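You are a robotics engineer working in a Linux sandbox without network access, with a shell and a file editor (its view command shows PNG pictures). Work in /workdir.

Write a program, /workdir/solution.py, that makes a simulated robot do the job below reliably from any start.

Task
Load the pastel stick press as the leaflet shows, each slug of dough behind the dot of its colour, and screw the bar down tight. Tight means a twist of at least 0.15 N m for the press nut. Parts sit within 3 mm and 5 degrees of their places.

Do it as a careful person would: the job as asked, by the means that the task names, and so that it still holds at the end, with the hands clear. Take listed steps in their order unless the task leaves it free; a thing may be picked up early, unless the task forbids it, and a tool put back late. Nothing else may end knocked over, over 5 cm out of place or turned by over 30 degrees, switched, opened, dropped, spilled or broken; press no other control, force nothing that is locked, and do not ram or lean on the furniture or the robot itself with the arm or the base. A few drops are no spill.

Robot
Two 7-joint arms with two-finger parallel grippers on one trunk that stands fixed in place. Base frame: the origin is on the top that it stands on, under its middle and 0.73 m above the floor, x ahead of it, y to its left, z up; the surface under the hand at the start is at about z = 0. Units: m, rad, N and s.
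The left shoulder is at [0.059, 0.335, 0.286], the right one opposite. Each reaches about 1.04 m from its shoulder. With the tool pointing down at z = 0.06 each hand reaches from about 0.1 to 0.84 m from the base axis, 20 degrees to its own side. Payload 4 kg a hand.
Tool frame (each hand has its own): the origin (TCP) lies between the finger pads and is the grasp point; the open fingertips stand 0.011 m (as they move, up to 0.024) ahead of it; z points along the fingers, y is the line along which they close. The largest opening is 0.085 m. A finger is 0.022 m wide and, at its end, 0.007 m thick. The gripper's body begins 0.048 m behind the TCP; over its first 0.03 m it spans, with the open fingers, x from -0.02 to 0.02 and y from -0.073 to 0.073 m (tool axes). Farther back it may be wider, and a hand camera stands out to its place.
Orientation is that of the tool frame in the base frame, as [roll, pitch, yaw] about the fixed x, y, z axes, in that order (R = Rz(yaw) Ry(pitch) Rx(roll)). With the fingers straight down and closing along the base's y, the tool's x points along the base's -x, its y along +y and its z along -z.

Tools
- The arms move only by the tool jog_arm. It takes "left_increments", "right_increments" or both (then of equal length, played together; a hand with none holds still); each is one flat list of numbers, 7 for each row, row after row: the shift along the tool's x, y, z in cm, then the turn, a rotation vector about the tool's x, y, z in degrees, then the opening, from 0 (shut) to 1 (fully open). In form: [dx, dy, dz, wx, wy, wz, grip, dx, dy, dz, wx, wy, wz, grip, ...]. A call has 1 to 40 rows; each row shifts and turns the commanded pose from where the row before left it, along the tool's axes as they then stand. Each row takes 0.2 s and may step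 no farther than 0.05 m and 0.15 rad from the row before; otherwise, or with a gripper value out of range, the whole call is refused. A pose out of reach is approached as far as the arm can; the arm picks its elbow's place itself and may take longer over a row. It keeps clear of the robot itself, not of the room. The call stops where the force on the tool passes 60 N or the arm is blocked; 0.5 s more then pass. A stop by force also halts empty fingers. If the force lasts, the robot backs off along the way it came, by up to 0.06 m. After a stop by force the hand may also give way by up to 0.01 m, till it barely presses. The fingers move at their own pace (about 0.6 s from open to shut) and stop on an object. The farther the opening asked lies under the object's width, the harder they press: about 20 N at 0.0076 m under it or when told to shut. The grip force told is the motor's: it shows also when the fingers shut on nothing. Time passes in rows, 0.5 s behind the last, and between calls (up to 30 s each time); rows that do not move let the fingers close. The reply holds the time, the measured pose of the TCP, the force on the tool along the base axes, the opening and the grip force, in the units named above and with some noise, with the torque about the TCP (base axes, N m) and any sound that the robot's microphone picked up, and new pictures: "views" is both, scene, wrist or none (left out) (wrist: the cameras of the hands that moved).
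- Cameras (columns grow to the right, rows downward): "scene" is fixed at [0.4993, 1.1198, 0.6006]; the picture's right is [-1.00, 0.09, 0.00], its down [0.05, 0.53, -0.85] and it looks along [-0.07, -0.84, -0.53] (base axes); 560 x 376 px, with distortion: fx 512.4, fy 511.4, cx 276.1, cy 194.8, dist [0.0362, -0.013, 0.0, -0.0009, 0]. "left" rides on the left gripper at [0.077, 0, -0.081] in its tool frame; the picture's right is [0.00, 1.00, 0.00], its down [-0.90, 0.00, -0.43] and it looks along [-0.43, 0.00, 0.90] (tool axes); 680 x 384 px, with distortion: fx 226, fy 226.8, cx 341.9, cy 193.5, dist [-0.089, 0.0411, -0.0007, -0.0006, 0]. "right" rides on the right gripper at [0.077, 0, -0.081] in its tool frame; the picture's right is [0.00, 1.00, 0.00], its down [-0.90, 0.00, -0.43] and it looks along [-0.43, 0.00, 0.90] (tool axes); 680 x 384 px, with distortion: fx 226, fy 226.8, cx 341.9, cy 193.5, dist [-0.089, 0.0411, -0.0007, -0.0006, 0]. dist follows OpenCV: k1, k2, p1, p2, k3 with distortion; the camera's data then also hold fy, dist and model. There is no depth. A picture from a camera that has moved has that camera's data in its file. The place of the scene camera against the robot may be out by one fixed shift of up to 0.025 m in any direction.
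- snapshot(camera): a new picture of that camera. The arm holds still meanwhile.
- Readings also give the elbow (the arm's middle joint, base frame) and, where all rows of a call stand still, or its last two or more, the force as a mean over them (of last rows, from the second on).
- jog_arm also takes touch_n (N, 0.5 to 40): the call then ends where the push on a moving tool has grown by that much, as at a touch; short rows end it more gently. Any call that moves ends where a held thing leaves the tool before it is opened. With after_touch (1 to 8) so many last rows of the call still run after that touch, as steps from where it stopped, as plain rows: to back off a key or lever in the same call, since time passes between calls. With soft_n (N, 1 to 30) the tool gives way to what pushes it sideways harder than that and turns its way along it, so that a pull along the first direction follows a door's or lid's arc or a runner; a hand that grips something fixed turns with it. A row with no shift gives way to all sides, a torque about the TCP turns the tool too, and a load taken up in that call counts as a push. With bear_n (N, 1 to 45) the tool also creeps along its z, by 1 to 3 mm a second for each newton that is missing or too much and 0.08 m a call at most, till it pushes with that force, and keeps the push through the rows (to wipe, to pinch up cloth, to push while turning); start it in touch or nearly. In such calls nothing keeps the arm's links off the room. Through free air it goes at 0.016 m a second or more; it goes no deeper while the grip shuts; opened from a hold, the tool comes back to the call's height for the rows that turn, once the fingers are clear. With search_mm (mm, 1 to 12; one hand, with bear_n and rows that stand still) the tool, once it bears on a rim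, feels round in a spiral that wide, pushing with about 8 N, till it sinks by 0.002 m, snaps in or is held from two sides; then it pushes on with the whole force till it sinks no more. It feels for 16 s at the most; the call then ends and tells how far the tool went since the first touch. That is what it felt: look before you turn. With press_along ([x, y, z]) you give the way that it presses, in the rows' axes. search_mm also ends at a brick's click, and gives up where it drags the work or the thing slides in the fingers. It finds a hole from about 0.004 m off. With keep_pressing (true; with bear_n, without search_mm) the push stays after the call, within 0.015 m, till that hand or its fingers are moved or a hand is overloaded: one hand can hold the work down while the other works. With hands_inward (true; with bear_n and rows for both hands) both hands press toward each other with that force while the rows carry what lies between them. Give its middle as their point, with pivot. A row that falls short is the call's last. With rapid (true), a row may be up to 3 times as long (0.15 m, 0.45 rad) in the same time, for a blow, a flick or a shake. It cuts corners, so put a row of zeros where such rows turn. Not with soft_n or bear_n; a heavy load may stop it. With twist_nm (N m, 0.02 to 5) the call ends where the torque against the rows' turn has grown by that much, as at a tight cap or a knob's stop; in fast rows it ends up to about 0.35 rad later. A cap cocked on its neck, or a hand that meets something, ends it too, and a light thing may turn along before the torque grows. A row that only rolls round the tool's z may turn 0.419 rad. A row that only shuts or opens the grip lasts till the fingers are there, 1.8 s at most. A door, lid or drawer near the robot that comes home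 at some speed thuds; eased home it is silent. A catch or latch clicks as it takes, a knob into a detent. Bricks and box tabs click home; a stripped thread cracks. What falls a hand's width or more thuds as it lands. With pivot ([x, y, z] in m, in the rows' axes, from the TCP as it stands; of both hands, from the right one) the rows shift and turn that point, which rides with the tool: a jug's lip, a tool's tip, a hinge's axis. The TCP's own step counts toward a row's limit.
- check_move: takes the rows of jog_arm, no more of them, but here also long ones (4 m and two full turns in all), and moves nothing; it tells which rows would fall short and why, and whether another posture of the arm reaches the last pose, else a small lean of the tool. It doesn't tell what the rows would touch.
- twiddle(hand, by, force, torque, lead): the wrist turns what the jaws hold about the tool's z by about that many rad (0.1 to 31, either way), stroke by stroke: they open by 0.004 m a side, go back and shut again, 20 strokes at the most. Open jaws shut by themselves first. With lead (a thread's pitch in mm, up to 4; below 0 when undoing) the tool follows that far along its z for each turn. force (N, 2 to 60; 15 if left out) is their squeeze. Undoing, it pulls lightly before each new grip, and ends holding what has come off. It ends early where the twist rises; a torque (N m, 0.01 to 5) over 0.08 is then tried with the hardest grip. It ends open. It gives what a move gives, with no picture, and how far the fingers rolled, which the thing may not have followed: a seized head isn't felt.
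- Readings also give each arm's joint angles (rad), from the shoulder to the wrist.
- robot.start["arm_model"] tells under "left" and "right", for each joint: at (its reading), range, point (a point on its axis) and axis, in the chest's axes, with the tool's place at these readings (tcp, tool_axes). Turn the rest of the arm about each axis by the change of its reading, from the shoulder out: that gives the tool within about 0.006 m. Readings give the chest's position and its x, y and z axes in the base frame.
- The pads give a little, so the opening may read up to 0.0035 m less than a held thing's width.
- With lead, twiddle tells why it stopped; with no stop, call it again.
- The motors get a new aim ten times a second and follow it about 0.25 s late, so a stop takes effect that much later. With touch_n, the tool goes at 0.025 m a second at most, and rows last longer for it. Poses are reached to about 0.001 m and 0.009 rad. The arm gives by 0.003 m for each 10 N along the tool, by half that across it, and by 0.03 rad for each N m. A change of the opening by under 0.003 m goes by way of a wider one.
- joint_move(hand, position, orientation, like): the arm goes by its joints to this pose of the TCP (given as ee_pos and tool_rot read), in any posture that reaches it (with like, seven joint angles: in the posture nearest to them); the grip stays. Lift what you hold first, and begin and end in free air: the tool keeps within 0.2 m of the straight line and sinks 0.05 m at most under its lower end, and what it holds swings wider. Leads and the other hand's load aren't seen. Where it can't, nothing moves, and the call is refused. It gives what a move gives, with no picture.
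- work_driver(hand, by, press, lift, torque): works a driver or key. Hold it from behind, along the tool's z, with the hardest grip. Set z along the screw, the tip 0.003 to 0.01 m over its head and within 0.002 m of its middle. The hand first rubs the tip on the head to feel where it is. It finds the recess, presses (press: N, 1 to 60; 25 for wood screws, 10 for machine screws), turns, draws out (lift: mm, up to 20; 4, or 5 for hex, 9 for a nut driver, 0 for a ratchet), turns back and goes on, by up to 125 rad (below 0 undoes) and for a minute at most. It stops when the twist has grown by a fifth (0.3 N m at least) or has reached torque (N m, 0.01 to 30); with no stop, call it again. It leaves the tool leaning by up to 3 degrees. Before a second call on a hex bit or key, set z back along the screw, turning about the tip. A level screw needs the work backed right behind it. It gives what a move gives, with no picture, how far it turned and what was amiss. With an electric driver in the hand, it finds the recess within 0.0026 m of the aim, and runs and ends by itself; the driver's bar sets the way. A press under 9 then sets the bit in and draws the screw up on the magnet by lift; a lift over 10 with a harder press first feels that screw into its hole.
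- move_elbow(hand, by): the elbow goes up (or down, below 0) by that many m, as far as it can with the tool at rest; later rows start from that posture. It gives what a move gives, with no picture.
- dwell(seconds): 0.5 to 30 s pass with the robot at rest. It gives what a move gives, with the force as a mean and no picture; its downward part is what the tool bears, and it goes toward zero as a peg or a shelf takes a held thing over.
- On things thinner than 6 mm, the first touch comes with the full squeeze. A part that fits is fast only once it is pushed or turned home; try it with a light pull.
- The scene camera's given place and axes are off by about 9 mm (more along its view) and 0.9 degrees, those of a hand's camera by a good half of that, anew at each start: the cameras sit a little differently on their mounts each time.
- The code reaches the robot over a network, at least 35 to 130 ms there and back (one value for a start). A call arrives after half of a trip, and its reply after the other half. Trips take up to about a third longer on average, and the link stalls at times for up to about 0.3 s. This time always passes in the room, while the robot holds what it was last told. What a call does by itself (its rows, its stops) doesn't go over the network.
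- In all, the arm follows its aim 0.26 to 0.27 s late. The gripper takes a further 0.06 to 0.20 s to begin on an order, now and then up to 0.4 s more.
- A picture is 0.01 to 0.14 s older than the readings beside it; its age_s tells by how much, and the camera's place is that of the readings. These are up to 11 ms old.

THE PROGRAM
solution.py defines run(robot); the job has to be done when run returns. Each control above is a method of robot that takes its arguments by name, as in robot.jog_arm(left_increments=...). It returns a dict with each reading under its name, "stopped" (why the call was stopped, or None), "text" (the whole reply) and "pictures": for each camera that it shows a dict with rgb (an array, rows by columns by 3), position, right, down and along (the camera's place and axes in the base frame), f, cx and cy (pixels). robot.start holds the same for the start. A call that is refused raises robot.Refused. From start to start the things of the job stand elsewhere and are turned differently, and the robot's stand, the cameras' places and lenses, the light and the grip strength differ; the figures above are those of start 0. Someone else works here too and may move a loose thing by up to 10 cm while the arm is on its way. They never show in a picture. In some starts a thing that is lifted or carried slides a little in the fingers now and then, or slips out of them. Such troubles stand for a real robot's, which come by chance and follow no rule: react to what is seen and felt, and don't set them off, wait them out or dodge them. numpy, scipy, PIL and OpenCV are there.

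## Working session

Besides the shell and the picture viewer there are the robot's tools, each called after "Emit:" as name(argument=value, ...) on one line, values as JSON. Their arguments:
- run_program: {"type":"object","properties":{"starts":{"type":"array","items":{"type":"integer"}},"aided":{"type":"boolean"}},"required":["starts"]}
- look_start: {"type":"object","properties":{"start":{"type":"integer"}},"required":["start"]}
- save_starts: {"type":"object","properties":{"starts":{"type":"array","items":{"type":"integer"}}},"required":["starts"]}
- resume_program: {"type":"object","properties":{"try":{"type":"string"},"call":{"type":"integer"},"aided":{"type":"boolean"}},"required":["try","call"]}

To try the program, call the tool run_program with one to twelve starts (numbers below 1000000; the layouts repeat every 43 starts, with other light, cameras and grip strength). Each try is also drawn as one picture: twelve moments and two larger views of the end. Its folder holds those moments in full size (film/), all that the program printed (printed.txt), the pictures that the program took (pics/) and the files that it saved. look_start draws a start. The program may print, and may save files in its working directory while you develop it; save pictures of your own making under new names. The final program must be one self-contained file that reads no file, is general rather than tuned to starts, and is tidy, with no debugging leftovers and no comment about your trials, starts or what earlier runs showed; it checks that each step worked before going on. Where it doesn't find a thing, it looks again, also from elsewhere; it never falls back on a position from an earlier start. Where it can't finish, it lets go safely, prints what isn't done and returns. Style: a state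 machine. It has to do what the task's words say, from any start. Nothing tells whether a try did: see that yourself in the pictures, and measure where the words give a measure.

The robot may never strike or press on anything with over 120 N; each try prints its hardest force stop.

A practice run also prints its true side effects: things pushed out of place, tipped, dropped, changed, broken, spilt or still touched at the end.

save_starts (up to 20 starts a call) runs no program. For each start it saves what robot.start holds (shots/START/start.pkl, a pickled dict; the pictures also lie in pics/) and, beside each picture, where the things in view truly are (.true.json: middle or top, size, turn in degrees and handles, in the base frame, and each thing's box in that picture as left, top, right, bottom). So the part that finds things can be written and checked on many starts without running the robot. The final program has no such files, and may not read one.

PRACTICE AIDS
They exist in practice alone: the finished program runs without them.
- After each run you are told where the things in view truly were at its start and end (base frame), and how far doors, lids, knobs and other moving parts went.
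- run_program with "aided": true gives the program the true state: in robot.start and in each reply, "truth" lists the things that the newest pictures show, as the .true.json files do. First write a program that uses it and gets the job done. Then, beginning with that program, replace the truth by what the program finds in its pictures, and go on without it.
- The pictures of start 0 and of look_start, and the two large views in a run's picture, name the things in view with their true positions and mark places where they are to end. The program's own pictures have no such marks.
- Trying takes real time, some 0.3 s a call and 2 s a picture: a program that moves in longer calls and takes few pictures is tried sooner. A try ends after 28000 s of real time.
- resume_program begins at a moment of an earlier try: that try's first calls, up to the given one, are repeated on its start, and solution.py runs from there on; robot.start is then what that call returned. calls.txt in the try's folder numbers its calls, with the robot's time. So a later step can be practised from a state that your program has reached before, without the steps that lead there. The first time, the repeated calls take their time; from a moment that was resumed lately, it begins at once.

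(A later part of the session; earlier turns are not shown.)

```bash
cd /workdir; for R in $(ls -d runs/* | tail -2); do echo $R; head -28 $R/log.txt | cut -c1-200; grep '#' $R/log.txt; done
```

```text
runs/012_start1
left [-0.33  0.2   0.    1.55  0.    1.38  2.81] [0.323, 0.241, 0.845, 1.576, -0.183, 1.403, -2.604]
right [ 0.87  0.42  0.    1.25 -0.    1.47 -2.27] [0.869, 0.419, 0.007, 1.248, -0.003, 1.473, 2.279]
2 3.6 [ 0.7  0.  -0.1] [ 0.78 -0.08  0.    1.64  0.    1.58 -2.44] [0.763, -0.08, -0.012, 1.637, -0.003, 1.585, 2.454] 3
9 21.9 [-0.3  0.2  0.6] [-0.79  0.06  0.    1.76  0.    1.33  2.62] [0.134, 0.066, 1.002, 1.777, -0.058, 1.335, -2.52] 24
16 40.3 [ 0.3 -0.6  1. ] [-0.   -0.01  0.    1.83  0.    1.32  2.62] [-1.131, 0.679, -1.918, 1.801, 0.63, 1.599, 2.81] 278
22 51.5 [-0.6 -0.1  0.6] [ 0.96 -0.01  0.    1.83  0.    1.32  2.44] [2.892, -0.695, 1.136, 1.855, 0.62, 1.611, 2.971] 283
27 63.3 [-1.6  0.2 -2.4] [ 0.17  0.51  0.    1.14 -0.    1.49  2.45] [-0.33, 1.114, -1.908, 1.119, 1.265, 2.051, 3.063] 285
REFUSED joint_move it found no way there; nothing moved
  [12 jog_arm] ['left hand out of reach, approached as far as the arm can: row 2 (row 2: joint 6, 7 at its end (1 is at the shoulder); short by 0.011 m and 0.017 rad)']
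the left arm stopped: row 2 (row 2: joint 6, 7 at its end (1 is at the shoulder); short by 0.011 m and 0.017 rad)
29 64.3 [ -67.9 -187.8   -2.8] [ 0.05  0.55  0.    1.09 -0.    1.51  2.5 ] [-0.428, 1.107, -1.871, 1.058, 1.274, 2.042, 3.063] 271
  [14 jog_arm] ['left hand out of reach, approached as far as the arm can: row 8 (row 8: joint 6, 7 at its end (1 is at the shoulder); short by 0.021 m and 0.035 rad)']
the left arm stopped: row 8 (row 8: joint 6, 7 at its end (1 is at the shoulder); short by 0.021 m and 0.035 rad)
30 67.5 [ 24.4 -99.2  -3.4] [-0.52  0.52  0.    1.13  0.    1.49  2.46] [-1.021, 1.119, -1.909, 1.103, 1.274, 2.049, 3.061] 285
  [16 jog_arm] ['left hand out of reach, approached as far as the arm can: row 1 (row 1: joint 6, 7 at its end (1 is at the shoulder); short by 0.025 m and 0.122 rad)']
the left arm stopped: row 1 (row 1: joint 6, 7 at its end (1 is at the shoulder); short by 0.025 m and 0.122 rad)
32 69.0 [111.7 -78.1  -4. ] [-0.53  0.52  0.    1.14  0.    1.49  2.46] [-1.03, 1.119, -1.911, 1.114, 1.271, 2.046, 3.06] 286
  [18 jog_arm] ['left hand out of reach, approached as far as the arm can: row 1 (row 1: joint 6, 7 at its end (1 is at the shoulder); short by 0.013 m and 0.105 rad)']
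the left arm stopped: row 1 (row 1: joint 6, 7 at its end (1 is at the shoulder); short by 0.013 m and 0.105 rad)
33 70.6 [ 15.5 140.4  -4.7] [-0.52  0.51  0.    1.15  0.01  1.48  2.45] [-1.028, 1.119, -1.913, 1.127, 1.265, 2.044, 3.061] 289
37 78.6 [-0.2 -0.2 -1.2] [ 0.44  0.11  0.    1.71 -0.    1.33  1.4 ] [-0.298, 0.187, -0.874, 1.686, 0.152, 1.339, -1.562] 58
42 89.5 [-0.4 -0.   0.4] [ 0.52  0.06  0.    1.76  0.    1.32 -0.  ] [1.831, 0.314, 1.696, 1.787, -0.321, 1.405, 0.454] 130
46 97.0 [-0.7  0.3  0.6] [-0.35  0.11  0.    1.71 -0.    1.33 -0.17] [0.084, 0.099, 0.485, 1.719, -0.044, 1.332, 0.236] 13
47 99.0 [0.5 0.6 0.6] [-0.35  0.68  0.    0.83 -0.    1.63 -0.35] [-0.195, 0.691, 0.387, 0.841, -0.241, 1.642, 0.482] 37
51 105.0 [-1.  -0.1  0.5] [-0.17  0.41  0.    1.3  -0.    1.43 -1.57] [-0.682, 0.546, -0.899, 1.281, 0.424, 1.501, 1.23] 114
54 111.3 [-0.9  0.6 -1. ] [-0.29 -0.03  0.    2.09  0.    1.08 -0.  ] [-1.6, 0.508, -1.789, 2.065, 0.527, 1.243, -0.695] 206
57 118.7 [-0.3 -0.1 -1.3] [-0.29  0.63  0.    1.27 -0.    1.24  0.  ] [-0.393, 0.644, -0.185, 1.262, 0.117, 1.25, -0.084] 31
62 125.5 [-1.3  0.5 -1.2] [-0.29  0.09  0.    2.09 -0.    0.96  0.  ] [-0.487, 0.099, -0.208, 2.089, 0.026, 0.953, -0.026] 13
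# carry pastel dough slug [(0, 0, 28, 1), (1, 0, 29, 1), (0, 0, 28, 1), (0, -1, 29, 1), (0, 0, 28, 1), (0, 0, 28, 1)]
# carry pastel dough slug [(1, 0, 28, 1), (0, 0, 28, 1), (1, 0, 28, 1), (0, 0, 28, 1), (1, 1, 28, 1), (1, 0, 28, 1)]
# carry mould tube [(1, 0, 30, 0), (1, 0, 30, 0), (1, 0, 30, 0), (0, 0, 30, 0), (0, 0, 30, 0), (0, 0, 30, 0)]
# carry pastel dough slug [(-1, 0, 29, 1), (-1, 0, 28, 1), (0, 0, 28, 1), (-1, 0, 28, 1), (-1, 0, 29, 1), (0, 1, 29, 1)]
# carry pastel dough slug [(-2, 0, 28, 1), (-2, 0, 29, 1), (-2, 1, 28, 1), (-2, 0, 28, 1), (-2, 0, 29, 1), (-2, 0, 28, 1)]
# carry mould tube [(0, 1, 30, 1), (0, 0, 30, 1), (0, 0, 30, 1), (0, 0, 29, 1), (-1, 0, 30, 1), (0, 1, 30, 1)]
# carry pastel dough slug [(0, 0, 28, 1), (0, 0, 28, 1), (1, 0, 29, 1), (0, 0, 28, 1), (-1, 0, 28, 1), (0, 0, 28, 0)]
# real 147.5007827281952
runs/012_start2
left [ 0.68  0.83  0.    0.52 -0.    1.79 -2.46] [0.677, 0.827, -0.002, 0.522, 0.002, 1.792, 2.464]
right [-0.46  0.14  0.    1.64 -0.    1.37  2.68] [0.079, 0.143, 0.637, 1.653, -0.086, 1.374, -2.571]
3 4.8 [-0.6 -0.5 -1.2] [ 0.79 -0.08  0.    1.64  0.    1.58 -2.44] [0.654, -0.079, -0.112, 1.639, -0.012, 1.581, 2.459] 1
9 22.6 [-0.1 -1.2  0.2] [-0.61  0.06  0.    1.76  0.    1.32  2.62] [0.023, 0.054, 0.684, 1.772, -0.037, 1.328, -2.557] 11
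  [6 joint_move] ['the right upper arm leant on something, up to 4 N']
  [7 jog_arm] ['the right upper arm leant on something, up to 82 N', 'hardest press of base, trunk or arm so far: 71 N', 'stops so far: 1', 'stopped in row 2 (right hand): the arm was blocked (upper a
the right arm stopped: stopped in row 2 (right hand): the arm was blocked (upper arm on something outside); the commanded pose is now the measured one
16 40.7 [-211.1   81.     3. ] [-0.61  0.07  0.    1.73 -0.02  1.33  2.64] [-1.67, 0.6, -1.723, 1.703, 0.609, 1.555, 2.932] 230
  [8 joint_move] ['the right upper arm leant on something, up to 15 N', 'hardest press of base, trunk or arm so far: 71 N', 'stops so far: 1']
  [9 jog_arm] ['the right upper arm leant on something, up to 47 N', 'hardest press of base, trunk or arm so far: 71 N', 'stops so far: 2', 'stopped in row 2 (right hand): the arm was blocked (upper a
the right arm stopped: stopped in row 2 (right hand): the arm was blocked (upper arm on something outside); the commanded pose is now the measured one
18 42.5 [-337.2  -95.     4.5] [-0.61  0.07  0.    1.73 -0.03  1.33  2.66] [-1.655, 0.648, -1.768, 1.7, 0.66, 1.597, 2.868] 252
  [10 joint_move] ['the right upper arm leant on something, up to 14 N', 'hardest press of base, trunk or arm so far: 71 N', 'stops so far: 2']
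  [11 jog_arm] ['the right upper arm leant on something, up to 71 N', 'hardest press of base, trunk or arm so far: 71 N', 'stops so far: 3', 'stopped in row 2 (right hand): the arm was blocked (upper 
the right arm stopped: stopped in row 2 (right hand): the arm was blocked (upper arm on something outside); the commanded pose is now the measured one
19 45.0 [-270.  -351.1    6.6] [-0.61  0.07  0.    1.73 -0.04  1.33  2.67] [-1.677, 0.6, -1.738, 1.7, 0.637, 1.574, 2.908] 234
  [12 joint_move] ['the right upper arm leant on something, up to 4 N', 'hardest press of base, trunk or arm so far: 71 N', 'stops so far: 3']
  [13 jog_arm] ['the right upper arm leant on something, up to 41 N', 'hardest press of base, trunk or arm so far: 71 N', 'stops so far: 4', 'stopped in row 2 (right hand): the arm was blocked (upper 
the right arm stopped: stopped in row 2 (right hand): the arm was blocked (upper arm on something outside); the commanded pose is now the measured one
20 46.9 [ -28.2 -219.8    6.8] [-0.57  0.05  0.    1.75 -0.05  1.32  2.68] [-1.651, 0.642, -1.808, 1.723, 0.672, 1.609, 2.845] 253
  [14 joint_move] ['the right upper arm leant on something, up to 44 N', 'hardest press of base, trunk or arm so far: 71 N', 'stops so far: 4']
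  [15 jog_arm] ['the right upper arm leant on something, up to 58 N', 'hardest press of base, trunk or arm so far: 71 N', 'stops so far: 5', 'stopped in row 2 (right hand): the arm was blocked; the co
the right arm stopped: stopped in row 2 (right hand): the arm was blocked; the commanded pose is now the measured one
22 49.5 [  92.9 -430.5    9.8] [-0.55  0.02  0.    1.77 -0.07  1.33  2.68] [-1.677, 0.599, -1.817, 1.742, 0.642, 1.592, 2.878] 239
  [16 joint_move] ['the right upper arm leant on something, up to 80 N', 'hardest press of base, trunk or arm so far: 79 N', 'stops so far: 6', 'stopped (right hand): the arm was blocked (upper arm on
  [17 jog_arm] ['hardest press of base, trunk or arm so far: 79 N', 'stops so far: 6']
26 58.3 [ 0.3 -0.2  0.9] [ 0.7   0.22  0.    1.56 -0.    1.35  1.57] [-1.656, -0.433, -1.888, 1.539, -0.414, 1.464, -1.089] 144
  [18 joint_move] ['hardest press of base, trunk or arm so far: 79 N', 'stops so far: 6']
# carry rammer [(0, 0, 29, 0), (0, 0, 28, 0), (0, 0, 29, 0), (1, 0, 29, 0), (1, 0, 29, 0), (0, 0, 29, 0)]
# carry rammer [(0, 0, 28, 0), (0, 0, 28, 0), (0, 1, 28, 0), (0, 0, 27, 0), (0, 0, 28, 0), (0, 0, 28, 0)]
# MOVED 62 190.6 rammer [ 600. -296.   22.] 0 10
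# carry rammer [(-1, 0, 28, 0), (0, -1, 29, 0), (-1, 0, 28, 0), (0, 0, 28, 1), (-1, 0, 28, 0), (0, 0, 28, 0)]
# carry rammer [(0, 0, 28, 0), (1, 0, 28, 0), (0, 1, 28, 0), (0, 0, 28, 0), (0, 0, 28, 0), (0, 0, 28, 0)]
# real 133.47272086143494
```

```bash
cd /workdir; ls -la . dev dev/src tmp runs
```

```text
.:
total 52
drwxr-xr-x  8 agent agent  4096 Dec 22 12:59 .
drwxr-xr-x 22 root  root   4096 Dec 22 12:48 ..
drwxr-xr-x  3 agent agent  4096 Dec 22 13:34 dev
drwxr-xr-x  2 agent agent  4096 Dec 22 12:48 pics
drwxr-xr-x 12 agent agent  4096 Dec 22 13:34 runs
drwxr-xr-x 47 agent agent  4096 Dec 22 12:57 shots
-rw-r--r--  1 agent agent 15646 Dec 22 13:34 solution.py
drwxr-xr-x  3 agent agent  4096 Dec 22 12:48 start0
drwxr-xr-x  2 agent agent  4096 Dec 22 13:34 tmp

dev:
total 36
drwxr-xr-x 3 agent agent 4096 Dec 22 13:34 .
drwxr-xr-x 8 agent agent 4096 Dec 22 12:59 ..
-rw-r--r-- 1 agent agent 1440 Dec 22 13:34 harness.py
-rw-r--r-- 1 agent agent 4998 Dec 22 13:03 measure.py
-rw-r--r-- 1 agent agent 2773 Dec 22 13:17 mini.py
-rw-r--r-- 1 agent agent  807 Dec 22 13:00 mont.py
drwxr-xr-x 2 agent agent 4096 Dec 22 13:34 src
-rw-r--r-- 1 agent agent  233 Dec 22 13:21 truth.py

dev/src:
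total 24
drwxr-xr-x 2 agent agent 4096 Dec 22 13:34 .
drwxr-xr-x 3 agent agent 4096 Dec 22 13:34 ..
-rw-r--r-- 1 agent agent  563 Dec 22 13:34 00_head.py
-rw-r--r-- 1 agent agent 2406 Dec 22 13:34 10_geometry.py
-rw-r--r-- 1 agent agent 7603 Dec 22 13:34 20_arm.py

runs:
total 48
drwxr-xr-x 12 agent agent 4096 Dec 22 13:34 .
drwxr-xr-x  8 agent agent 4096 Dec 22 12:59 ..
drwxr-xr-x  4 agent agent 4096 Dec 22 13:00 004_start0
drwxr-xr-x  4 agent agent 4096 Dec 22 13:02 005_start0
drwxr-xr-x  4 agent agent 4096 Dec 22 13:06 006_start0
drwxr-xr-x  4 agent agent 4096 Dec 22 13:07 007_start0
drwxr-xr-x  4 agent agent 4096 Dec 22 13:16 008_start0
drwxr-xr-x  4 agent agent 4096 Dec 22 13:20 009_start0
drwxr-xr-x  4 agent agent 4096 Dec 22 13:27 010_start0
drwxr-xr-x  4 agent agent 4096 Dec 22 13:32 011_start0
drwxr-xr-x  4 agent agent 4096 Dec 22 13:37 012_start1
drwxr-xr-x  4 agent agent 4096 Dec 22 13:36 012_start2

tmp:
total 9592
drwxr-xr-x 2 agent agent    4096 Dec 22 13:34 .
drwxr-xr-x 8 agent agent    4096 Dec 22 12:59 ..
-rw-r--r-- 1 agent agent 2288710 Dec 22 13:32 a.png
-rw-r--r-- 1 agent agent 2675029 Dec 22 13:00 b.png
-rw-r--r-- 1 agent agent    2856 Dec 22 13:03 ba.py
-rw-r--r-- 1 agent agent 4806369 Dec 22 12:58 c.png
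-rw-r--r-- 1 agent agent    3634 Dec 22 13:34 exp.py
-rw-r--r-- 1 agent agent     926 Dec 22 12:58 geo.py
-rw-r--r-- 1 agent agent    2334 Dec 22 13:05 m2.py
-rw-r--r-- 1 agent agent     835 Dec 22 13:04 q.pkl
-rw-r--r-- 1 agent agent     666 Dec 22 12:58 s2.py
-rw-r--r-- 1 agent agent    1399 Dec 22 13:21 s3.py
-rw-r--r-- 1 agent agent     791 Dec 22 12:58 stats.py
-rw-r--r-- 1 agent agent     280 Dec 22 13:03 x.npy
```

```bash
cd /workdir; cat dev/src/00_head.py dev/src/10_geometry.py dev/src/20_arm.py dev/harness.py tmp/exp.py
```

```text
"""Loads the pastel stick press as its leaflet shows and screws the bar down.

Order: mould tubes on the studs, guide plate, slugs behind their dots, rammers, bar, nuts.
Lengths are in mm and angles in rad, except where the robot's controls are called.
"""
from dataclasses import dataclass, field, replace
from functools import lru_cache

import cv2
import numpy as np
from scipy import ndimage
from scipy.spatial.transform import Rotation

PI = np.pi
DEG = PI / 180
UP = np.array([0.0, 0.0, 1.0])


class Trouble(Exception):
    """A step did not work out."""


# ---------------------------------------------------------------- geometry

def vec(*values):
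    return np.array(values, float)


def norm(v):
    return np.linalg.norm(v, axis=-1)


def unit(v):
    return v / np.maximum(norm(v), 1e-9)[..., None]


def wrap(angle, period=2 * PI):
    return (angle + period / 2) % period - period / 2


def heading(angle):
    return np.stack([np.cos(angle), np.sin(angle), np.zeros_like(angle)], -1)


def bearing(v):
    return np.arctan2(v[..., 1], v[..., 0])


def at_height(point, z):
    return vec(point[0], point[1], z)


def turn(rotvec):
    return cv2.Rodrigues(np.asarray(rotvec, float))[0]


def turn_of(matrix):
    return Rotation.from_matrix(matrix).as_rotvec()


def yawed(angle):
    return turn(UP * angle)


def turn_between(a, b):
    """The shortest turn that takes direction a to direction b."""
    axis = np.cross(a, b)
    return unit(axis) * np.arctan2(norm(axis), a @ b)


TOOL_DOWN = np.diag([-1.0, 1.0, -1.0])


def tool_axes(yaw, pitch=0.0):
    """The tool facing yaw with its camera behind it; pitch swings the fingers forward."""
    return yawed(yaw) @ turn(vec(0, -pitch, 0)) @ TOOL_DOWN


def lean_and_yaw(axes):
    lean = turn_between(-UP, axes[:, 2])
    return lean, bearing(-(turn(-lean) @ axes)[:, 0])


@dataclass(frozen=True)
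class Pose:
    at: np.ndarray
    axes: np.ndarray

    def __matmul__(self, other):
        return Pose(self.outer(other.at), self.axes @ other.axes)

    def outer(self, points):
        return points @ self.axes.T + self.at

    def inner(self, points):
        return (points - self.at) @ self.axes

    def inverse(self):
        return Pose(-self.at @ self.axes, self.axes.T)

    def shifted(self, by):
        return Pose(self.at + by, self.axes)

    def toward(self, other, share):
        return Pose(self.at + share * (other.at - self.at),
                    self.axes @ turn(share * turn_of(self.axes.T @ other.axes)))

    def angle_to(self, other):
        return norm(turn_of(self.axes.T @ other.axes))


def level_pose(x, y, z=0.0, yaw=0.0):
    return Pose(vec(x, y, z), yawed(yaw))


def straight(start, end, step=45.0, swing=0.14):
    """Poses along the straight way from start (left out) to end."""
    count = int(max(1, np.ceil(norm(end.at - start.at) / step), np.ceil(start.angle_to(end) / swing)))
    return [start.toward(end, (i + 1) / count) for i in range(count)]


# ---------------------------------------------------------------- the arms

FULL_GAP = 85.4
UPPER_ARM, FOREARM, WRIST_TO_TCP = 421.0, 314.3, 309.5
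REACH_MIN, REACH_MAX = 255.0, 724.0       # shoulder to wrist
SWING_RADIUS = 265.0                      # the wrist passes its own shoulder at least this far off
ROLL_MARGIN = 20 * DEG                    # kept from the ends of the last joint


def fingertip(gap):
    """How far the fingertips stand ahead of the TCP."""
    return np.interp(gap, [0, 12, 26, 38, 52, 68, 85], [24.0, 24.4, 24.1, 22.8, 20.8, 17.0, 11.0])


class Arm:
    """One arm: its readings, the pose it was last told, and what it can reach."""

    def __init__(self, link, name):
        self.link, self.name = link, name
        model = link.robot.start["arm_model"][name]
        chest = vec(*link.robot.start["chest position"])
        self.shoulder = 1000 * (chest + vec(*model["point"][0][:2], model["point"][1][2]))
        self.mirror = -np.sign(model["axis"][0][2])
        self.aim = self.pose
        self.opening = self.gap
        self.lens = Lens()

    def reading(self, key):
        return self.link.readings[f"{self.name}_{key}"]

    @property
    def pose(self):
        return Pose(1000 * vec(*self.reading("ee_pos")),
                    Rotation.from_euler("xyz", self.reading("tool_rot")).as_matrix())

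    @property
    def gap(self):
        return 1000 * self.reading("finger_gap")

    # -- reach

    @staticmethod
    def wrist(pose):
        return pose.at - WRIST_TO_TCP * pose.axes[:, 2]

    def elbow(self, pose):
        """Where the elbow is when it stands upright over the line to the wrist."""
        span = self.wrist(pose) - self.shoulder
        length = np.clip(norm(span), 150.0, UPPER_ARM + FOREARM - 0.1)
        along = (length ** 2 + UPPER_ARM ** 2 - FOREARM ** 2) / (2 * length)
        ahead = unit(span)
        return self.shoulder + along * ahead + np.sqrt(UPPER_ARM ** 2 - along ** 2) * unit(UP - ahead[2] * ahead)

    def posture(self, pose):
        """The joint angles that reach pose with the elbow upright."""
        wrist, elbow = self.wrist(pose), self.elbow(pose)
        azimuth = bearing(wrist - self.shoulder)
        upper, fore = (np.arctan2(v @ heading(azimuth), v[2]) for v in (elbow - self.shoulder, wrist - elbow))
        fore = upper + (fore - upper) % (2 * PI)
        rest = (yawed(azimuth) @ turn(vec(0, fore, 0))).T @ pose.axes
        twist = wrap(np.arctan2(rest[1, 2], rest[0, 2]), PI)
        rest = yawed(-twist) @ rest
        bend = np.arctan2(rest[0, 2], rest[2, 2])
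        roll = bearing((turn(vec(0, -bend, 0)) @ rest)[:, 0])
        m = self.mirror
        return vec(-m * azimuth, upper, 0, fore - upper, -m * twist, bend, m * wrap(PI - roll))

    def reaches(self, pose):
        if not REACH_MIN <= norm(self.wrist(pose) - self.shoulder) <= REACH_MAX:
            return False
        joints = np.abs(self.posture(pose))
        return joints[1] < 2.1 and joints[4] < 1.25 and joints[5] < 1.95 and joints[6] < PI - ROLL_MARGIN

    def swing(self, start, end):
        """Poses from start to end that pass round the shoulder and keep off the last joint's stop."""
        ends = []
        for pose in (start, end):
            wrist = self.wrist(pose) - self.shoulder
            lean, yaw = lean_and_yaw(pose.axes)
            roll = -self.mirror * self.posture(pose)[6]
            facing = roll + wrap(yaw - bearing(wrist) - PI - roll)
            ends.append(np.r_[wrist, yawed(-bearing(wrist)) @ lean, facing, min(norm(wrist[:2]), SWING_RADIUS)])
        fine = []
        for share in np.linspace(0, 1, 41)[1:-1]:
            mix = ends[0] + share * (ends[1] - ends[0])
            azimuth = bearing(mix[:3])
            wrist = heading(azimuth) * max(norm(mix[:2]), mix[7]) + UP * mix[2]
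            axes = yawed(azimuth) @ turn(mix[3:6]) @ tool_axes(mix[6] + PI)
            fine.append(Pose(self.shoulder + wrist + WRIST_TO_TCP * axes[:, 2], axes))
        fine = [start] + fine + [end]
        effort = np.cumsum([0] + [max(norm(b.at - a.at) / 44, a.angle_to(b) / 0.135) + 1e-6
                                  for a, b in zip(fine, fine[1:])])
        marks = np.interp(np.linspace(0, effort[-1], int(np.ceil(effort[-1])) + 1)[1:-1], effort, range(len(fine)))
        return [fine[int(m)].toward(fine[int(m) + 1], m % 1) for m in marks] + [end]

    # -- moves

    def rows(self, path):
        rows, last = [], self.aim
        for goal in path:
            for pose in straight(last, goal, 49.0, 0.148):
                step = last.inverse() @ pose
                grip = np.clip(self.opening / FULL_GAP, 0, 1)
                rows.append((pose, [*(step.at / 10), *(turn_of(step.axes) / DEG), grip]))
                last = pose
        return rows

    def increments(self, rows):
        return {f"{self.name}_increments": [float(value) for _, row in rows for value in row]}

    def follow(self, path, look=False, **options):
        """Moves along the poses. Gives whether a touch ended the move; any other stop is a Trouble."""
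        rows = self.rows(path)
        for first in range(0, len(rows), 40):
            batch = rows[first:first + 40]
            views = "wrist" if look and first + 40 >= len(rows) else "none"
            reply = self.link.call("jog_arm", views=views, **self.increments(batch), **options)
            short = [text for key, text in reply.items() if "out of reach" in key]
            if reply["stopped"] and "as was asked" in reply["stopped"]:
                way = unit(batch[-1][0].at - self.aim.at)
                self.aim = self.aim.shifted(way * ((self.pose.at - self.aim.at) @ way))
                return True
            if reply["stopped"] or short:
                self.aim = self.pose
                raise Trouble(f"the {self.name} arm stopped: {reply['stopped'] or short[0]}")
            self.aim = batch[-1][0]
            self.aim = self.aim.toward(self.pose, 0.25 if norm(self.pose.at - self.aim.at) < 5 else 1)
        return False

    def move(self, pose, step=45.0, **options):
        return self.follow(straight(self.aim, pose, step), **options)

    def set_opening(self, gap):
        self.opening = gap
        self.follow([self.aim] * 2)

    def view(self):
        """The picture that came with the last move, or a new one."""
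        if self.name not in self.link.pictures:
            self.link.call("snapshot", camera=self.name)
        return View(self.link.pictures[self.name], self.pose, self.gap, self.lens)

    def straighten(self):
        """Brings the elbow back upright if it has wandered; the hand must be in free air."""
        wanted = self.posture(self.aim)
        off = np.abs(wanted - self.reading("joint angles"))
        if norm(1000 * vec(*self.reading("elbow")) - self.elbow(self.aim)) < 70 and off.max() < 0.6:
            return
        try:
            self.link.call("joint_move", hand=self.name, position=list(self.aim.at / 1000), like=list(wanted),
                           orientation=list(Rotation.from_matrix(self.aim.axes).as_euler("xyz")))
            self.aim = self.pose
        except self.link.robot.Refused:
            pass


class Link:
    """The robot's controls, with the newest readings and pictures."""

    def __init__(self, robot):
        self.robot = robot
        self.readings = dict(robot.start)
        self.pictures = robot.start["pictures"]

    def call(self, control, **arguments):
        reply = getattr(self.robot, control)(**arguments)
        self.readings.update(reply)
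        self.pictures = reply["pictures"]
        return reply



# ======== development harness (not part of the final program)
import pickle as _pickle, time as _time, traceback as _tb
_LOG = open('log.txt', 'w')
def P(*a): print(*a, file=_LOG, flush=True)
class _Rec:
    def __init__(s, robot):
        s.r = robot; s.Refused = robot.Refused; s.start = robot.start; s.f = open('rec.pkl', 'wb'); s.n = 0
        s.truth = robot.start.get('truth'); s.t0 = _time.time(); s.clock = 0
        s.save('start', {}, robot.start)
    def save(s, name, kw, r):
        if isinstance(r, dict):
            r = dict(r); r['pictures'] = {c: dict(p, rgb=cv2.imencode('.png', p['rgb'])[1]) for c, p in r['pictures'].items()}
        _pickle.dump((name, kw, r), s.f); s.f.flush()
        if s.f.tell() > 35e6: s.k = getattr(s, 'k', 0) + 1; s.f = open(f'rec{s.k}.pkl', 'wb')
    def __getattr__(s, name):
        if name == 'k': raise AttributeError
        def call(**kw):
            try: r = getattr(s.r, name)(**kw)
            except s.Refused as e:
                s.save(name, kw, str(e)); P('REFUSED', name, e); raise
            s.n += 1; s.save(name, kw, r); s.truth = r.get('truth', s.truth); s.clock = r.get('clock', s.clock)
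            odd = [l for l in r['text'].split('\n') if not l.startswith(('left_', 'right_', 'clock', 'chest', 'left joints', 'right joints', 'every row')) and 'as was asked' not in l and l]
            if odd: P(f'  [{s.n} {name}]', odd)
            return r
        return call
class Lens: pass
def run(robot):
    rec=_Rec(robot);L=Link(rec);arms=[Arm(L,n) for n in('left','right')]
    T0=robot.start['truth'];B=1000*vec(*[t for t in T0 if 'base' in t['name']][0]['centre'])
    a,b=arms if B[1]>0 else arms[::-1];s=np.sign(B[1])
    for x in arms: x.move(Pose(at_height(x.aim.at,max(330,x.aim.at[2])),x.aim.axes)); P(x.name,x.posture(x.aim).round(2),x.reading('joint angles'))
    def polar(x,az,r,z,psi,pitch=0): return Pose(at_height(x.shoulder+heading(az)*r,z),tool_axes(az+psi*DEG,pitch*DEG))
    def go(x,p,look=False):
        try: x.follow(x.swing(x.aim,p)+[p]*look,look=look)
        except Trouble as e: P(e)
        P(round(_time.time()-rec.t0),rec.clock,(x.pose.at-p.at).round(1),x.posture(x.aim).round(2),x.reading('joint angles'),round(norm(1000*vec(*x.reading('elbow'))-x.elbow(x.aim))))
        x.straighten()
    go(b,polar(b,s*45*DEG,280,400,-40 if s>0 else -320),True)
    c=(5 if s>0 else 5)*DEG
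    plan=[(45,330,-30),(0,300,-30),(-55,300,-40),(-10,520,-40),(15,620,-30),(40,560,-40),(45,480,-90),(15,450,-90),(-25,350,-100),(-30,330,-180),(20,350,-190),(20,580,-200),(10,480,-270)]
    if s<0: plan=[(-35,330,-330),(-30,560,-330),(-10,620,-330),(15,560,-320),(5,300,-330),(55,300,-320),(40,400,-270),(0,450,-270),(-20,580,-200),(-10,350,-170),(40,330,-180),(-25,480,-90),(0,450,-90)]
    for az,r,psi in plan: go(a,polar(a,az*DEG,r,320,psi),True)
    go(a,Pose(at_height(B,250),tool_axes(bearing(B-a.shoulder)-PI)),True)
    def truth(): return [(t['name'],1000*vec(*t['centre']),t['tilt'],t['yaw']) for t in rec.truth]
    def moved(ref,skip=None):
        T=truth()
        for n,c,tl,yw in T:
            if skip is not None and norm(c-skip)<3: continue
            d=min(norm(c-c2) for n2,c2,_,_ in ref if n2==n)
            if d>4: P('# MOVED',rec.n,rec.clock,n,c,tl,round(d));ref.append((n,c,tl,yw))
    ref=[(t['name'],1000*vec(*t['centre']),0,0) for t in T0];moved(ref)
    by=[t for t in T0 if 'base' in t['name']][0]['yaw']*DEG;posts=[B+k*112*heading(by) for k in(-1,1)]
    for name,c,_,_ in list(ref):
        r=norm((c-a.shoulder)[:2])
        if 'base' in name or not 300<r<680 or min(norm((c-p)[:2]) for p in posts)<85: continue
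        if (c[0]-c[1] if s>0 else -c[0]-c[1])>(200 if s>0 else 50): continue
        w,zg={'m':(23,60),'r':(22,50),'p':(15,52)}[name[0]]
        az=bearing(c-a.shoulder)
        R=max([tool_axes(az-k*DEG) for k in(60,120,180,240,300)],key=lambda R:min(min(norm((c+77*R[:,0]-p)[:2]) for p in posts),130)-R.T[0]@a.aim.axes[:,0]*-10)
        try:
            go(a,Pose(at_height(c,215),R));a.opening=w+16;a.move(Pose(at_height(c,zg+45),R),look=True);moved(ref)
            c2=min((t[1] for t in truth() if t[0]==name),key=lambda x:norm(x-c))
            if norm(c2-c)>5: continue
            a.move(Pose(at_height(c,zg),R));moved(ref);a.set_opening(w-12)
            out=[]
            def note():
                t=min((t for t in truth() if t[0]==name),key=lambda t:norm(t[1]-a.pose.at));out.append((*a.pose.inner(t[1]).round().astype(int).tolist(),t[2]));moved(ref,t[1])
            try:
                note();a.move(Pose(at_height(c,215),R));note()
                go(a,Pose(at_height(B+unit(B-a.shoulder)*40,215),R),True);note()
                go(a,Pose(at_height(c,215),R),True);note()
                a.move(Pose(at_height(c,zg+15),R));note();a.move(Pose(at_height(c,zg),R),step=3,touch_n=4);note()
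            finally: P('# carry',name,out)
        except Trouble as e: P('#',e);L.call('snapshot',camera='scene');moved(ref)
        a.set_opening(w+14);a.move(Pose(at_height(a.aim.at,215),a.aim.axes))
    P('# real',_time.time()-rec.t0)
```

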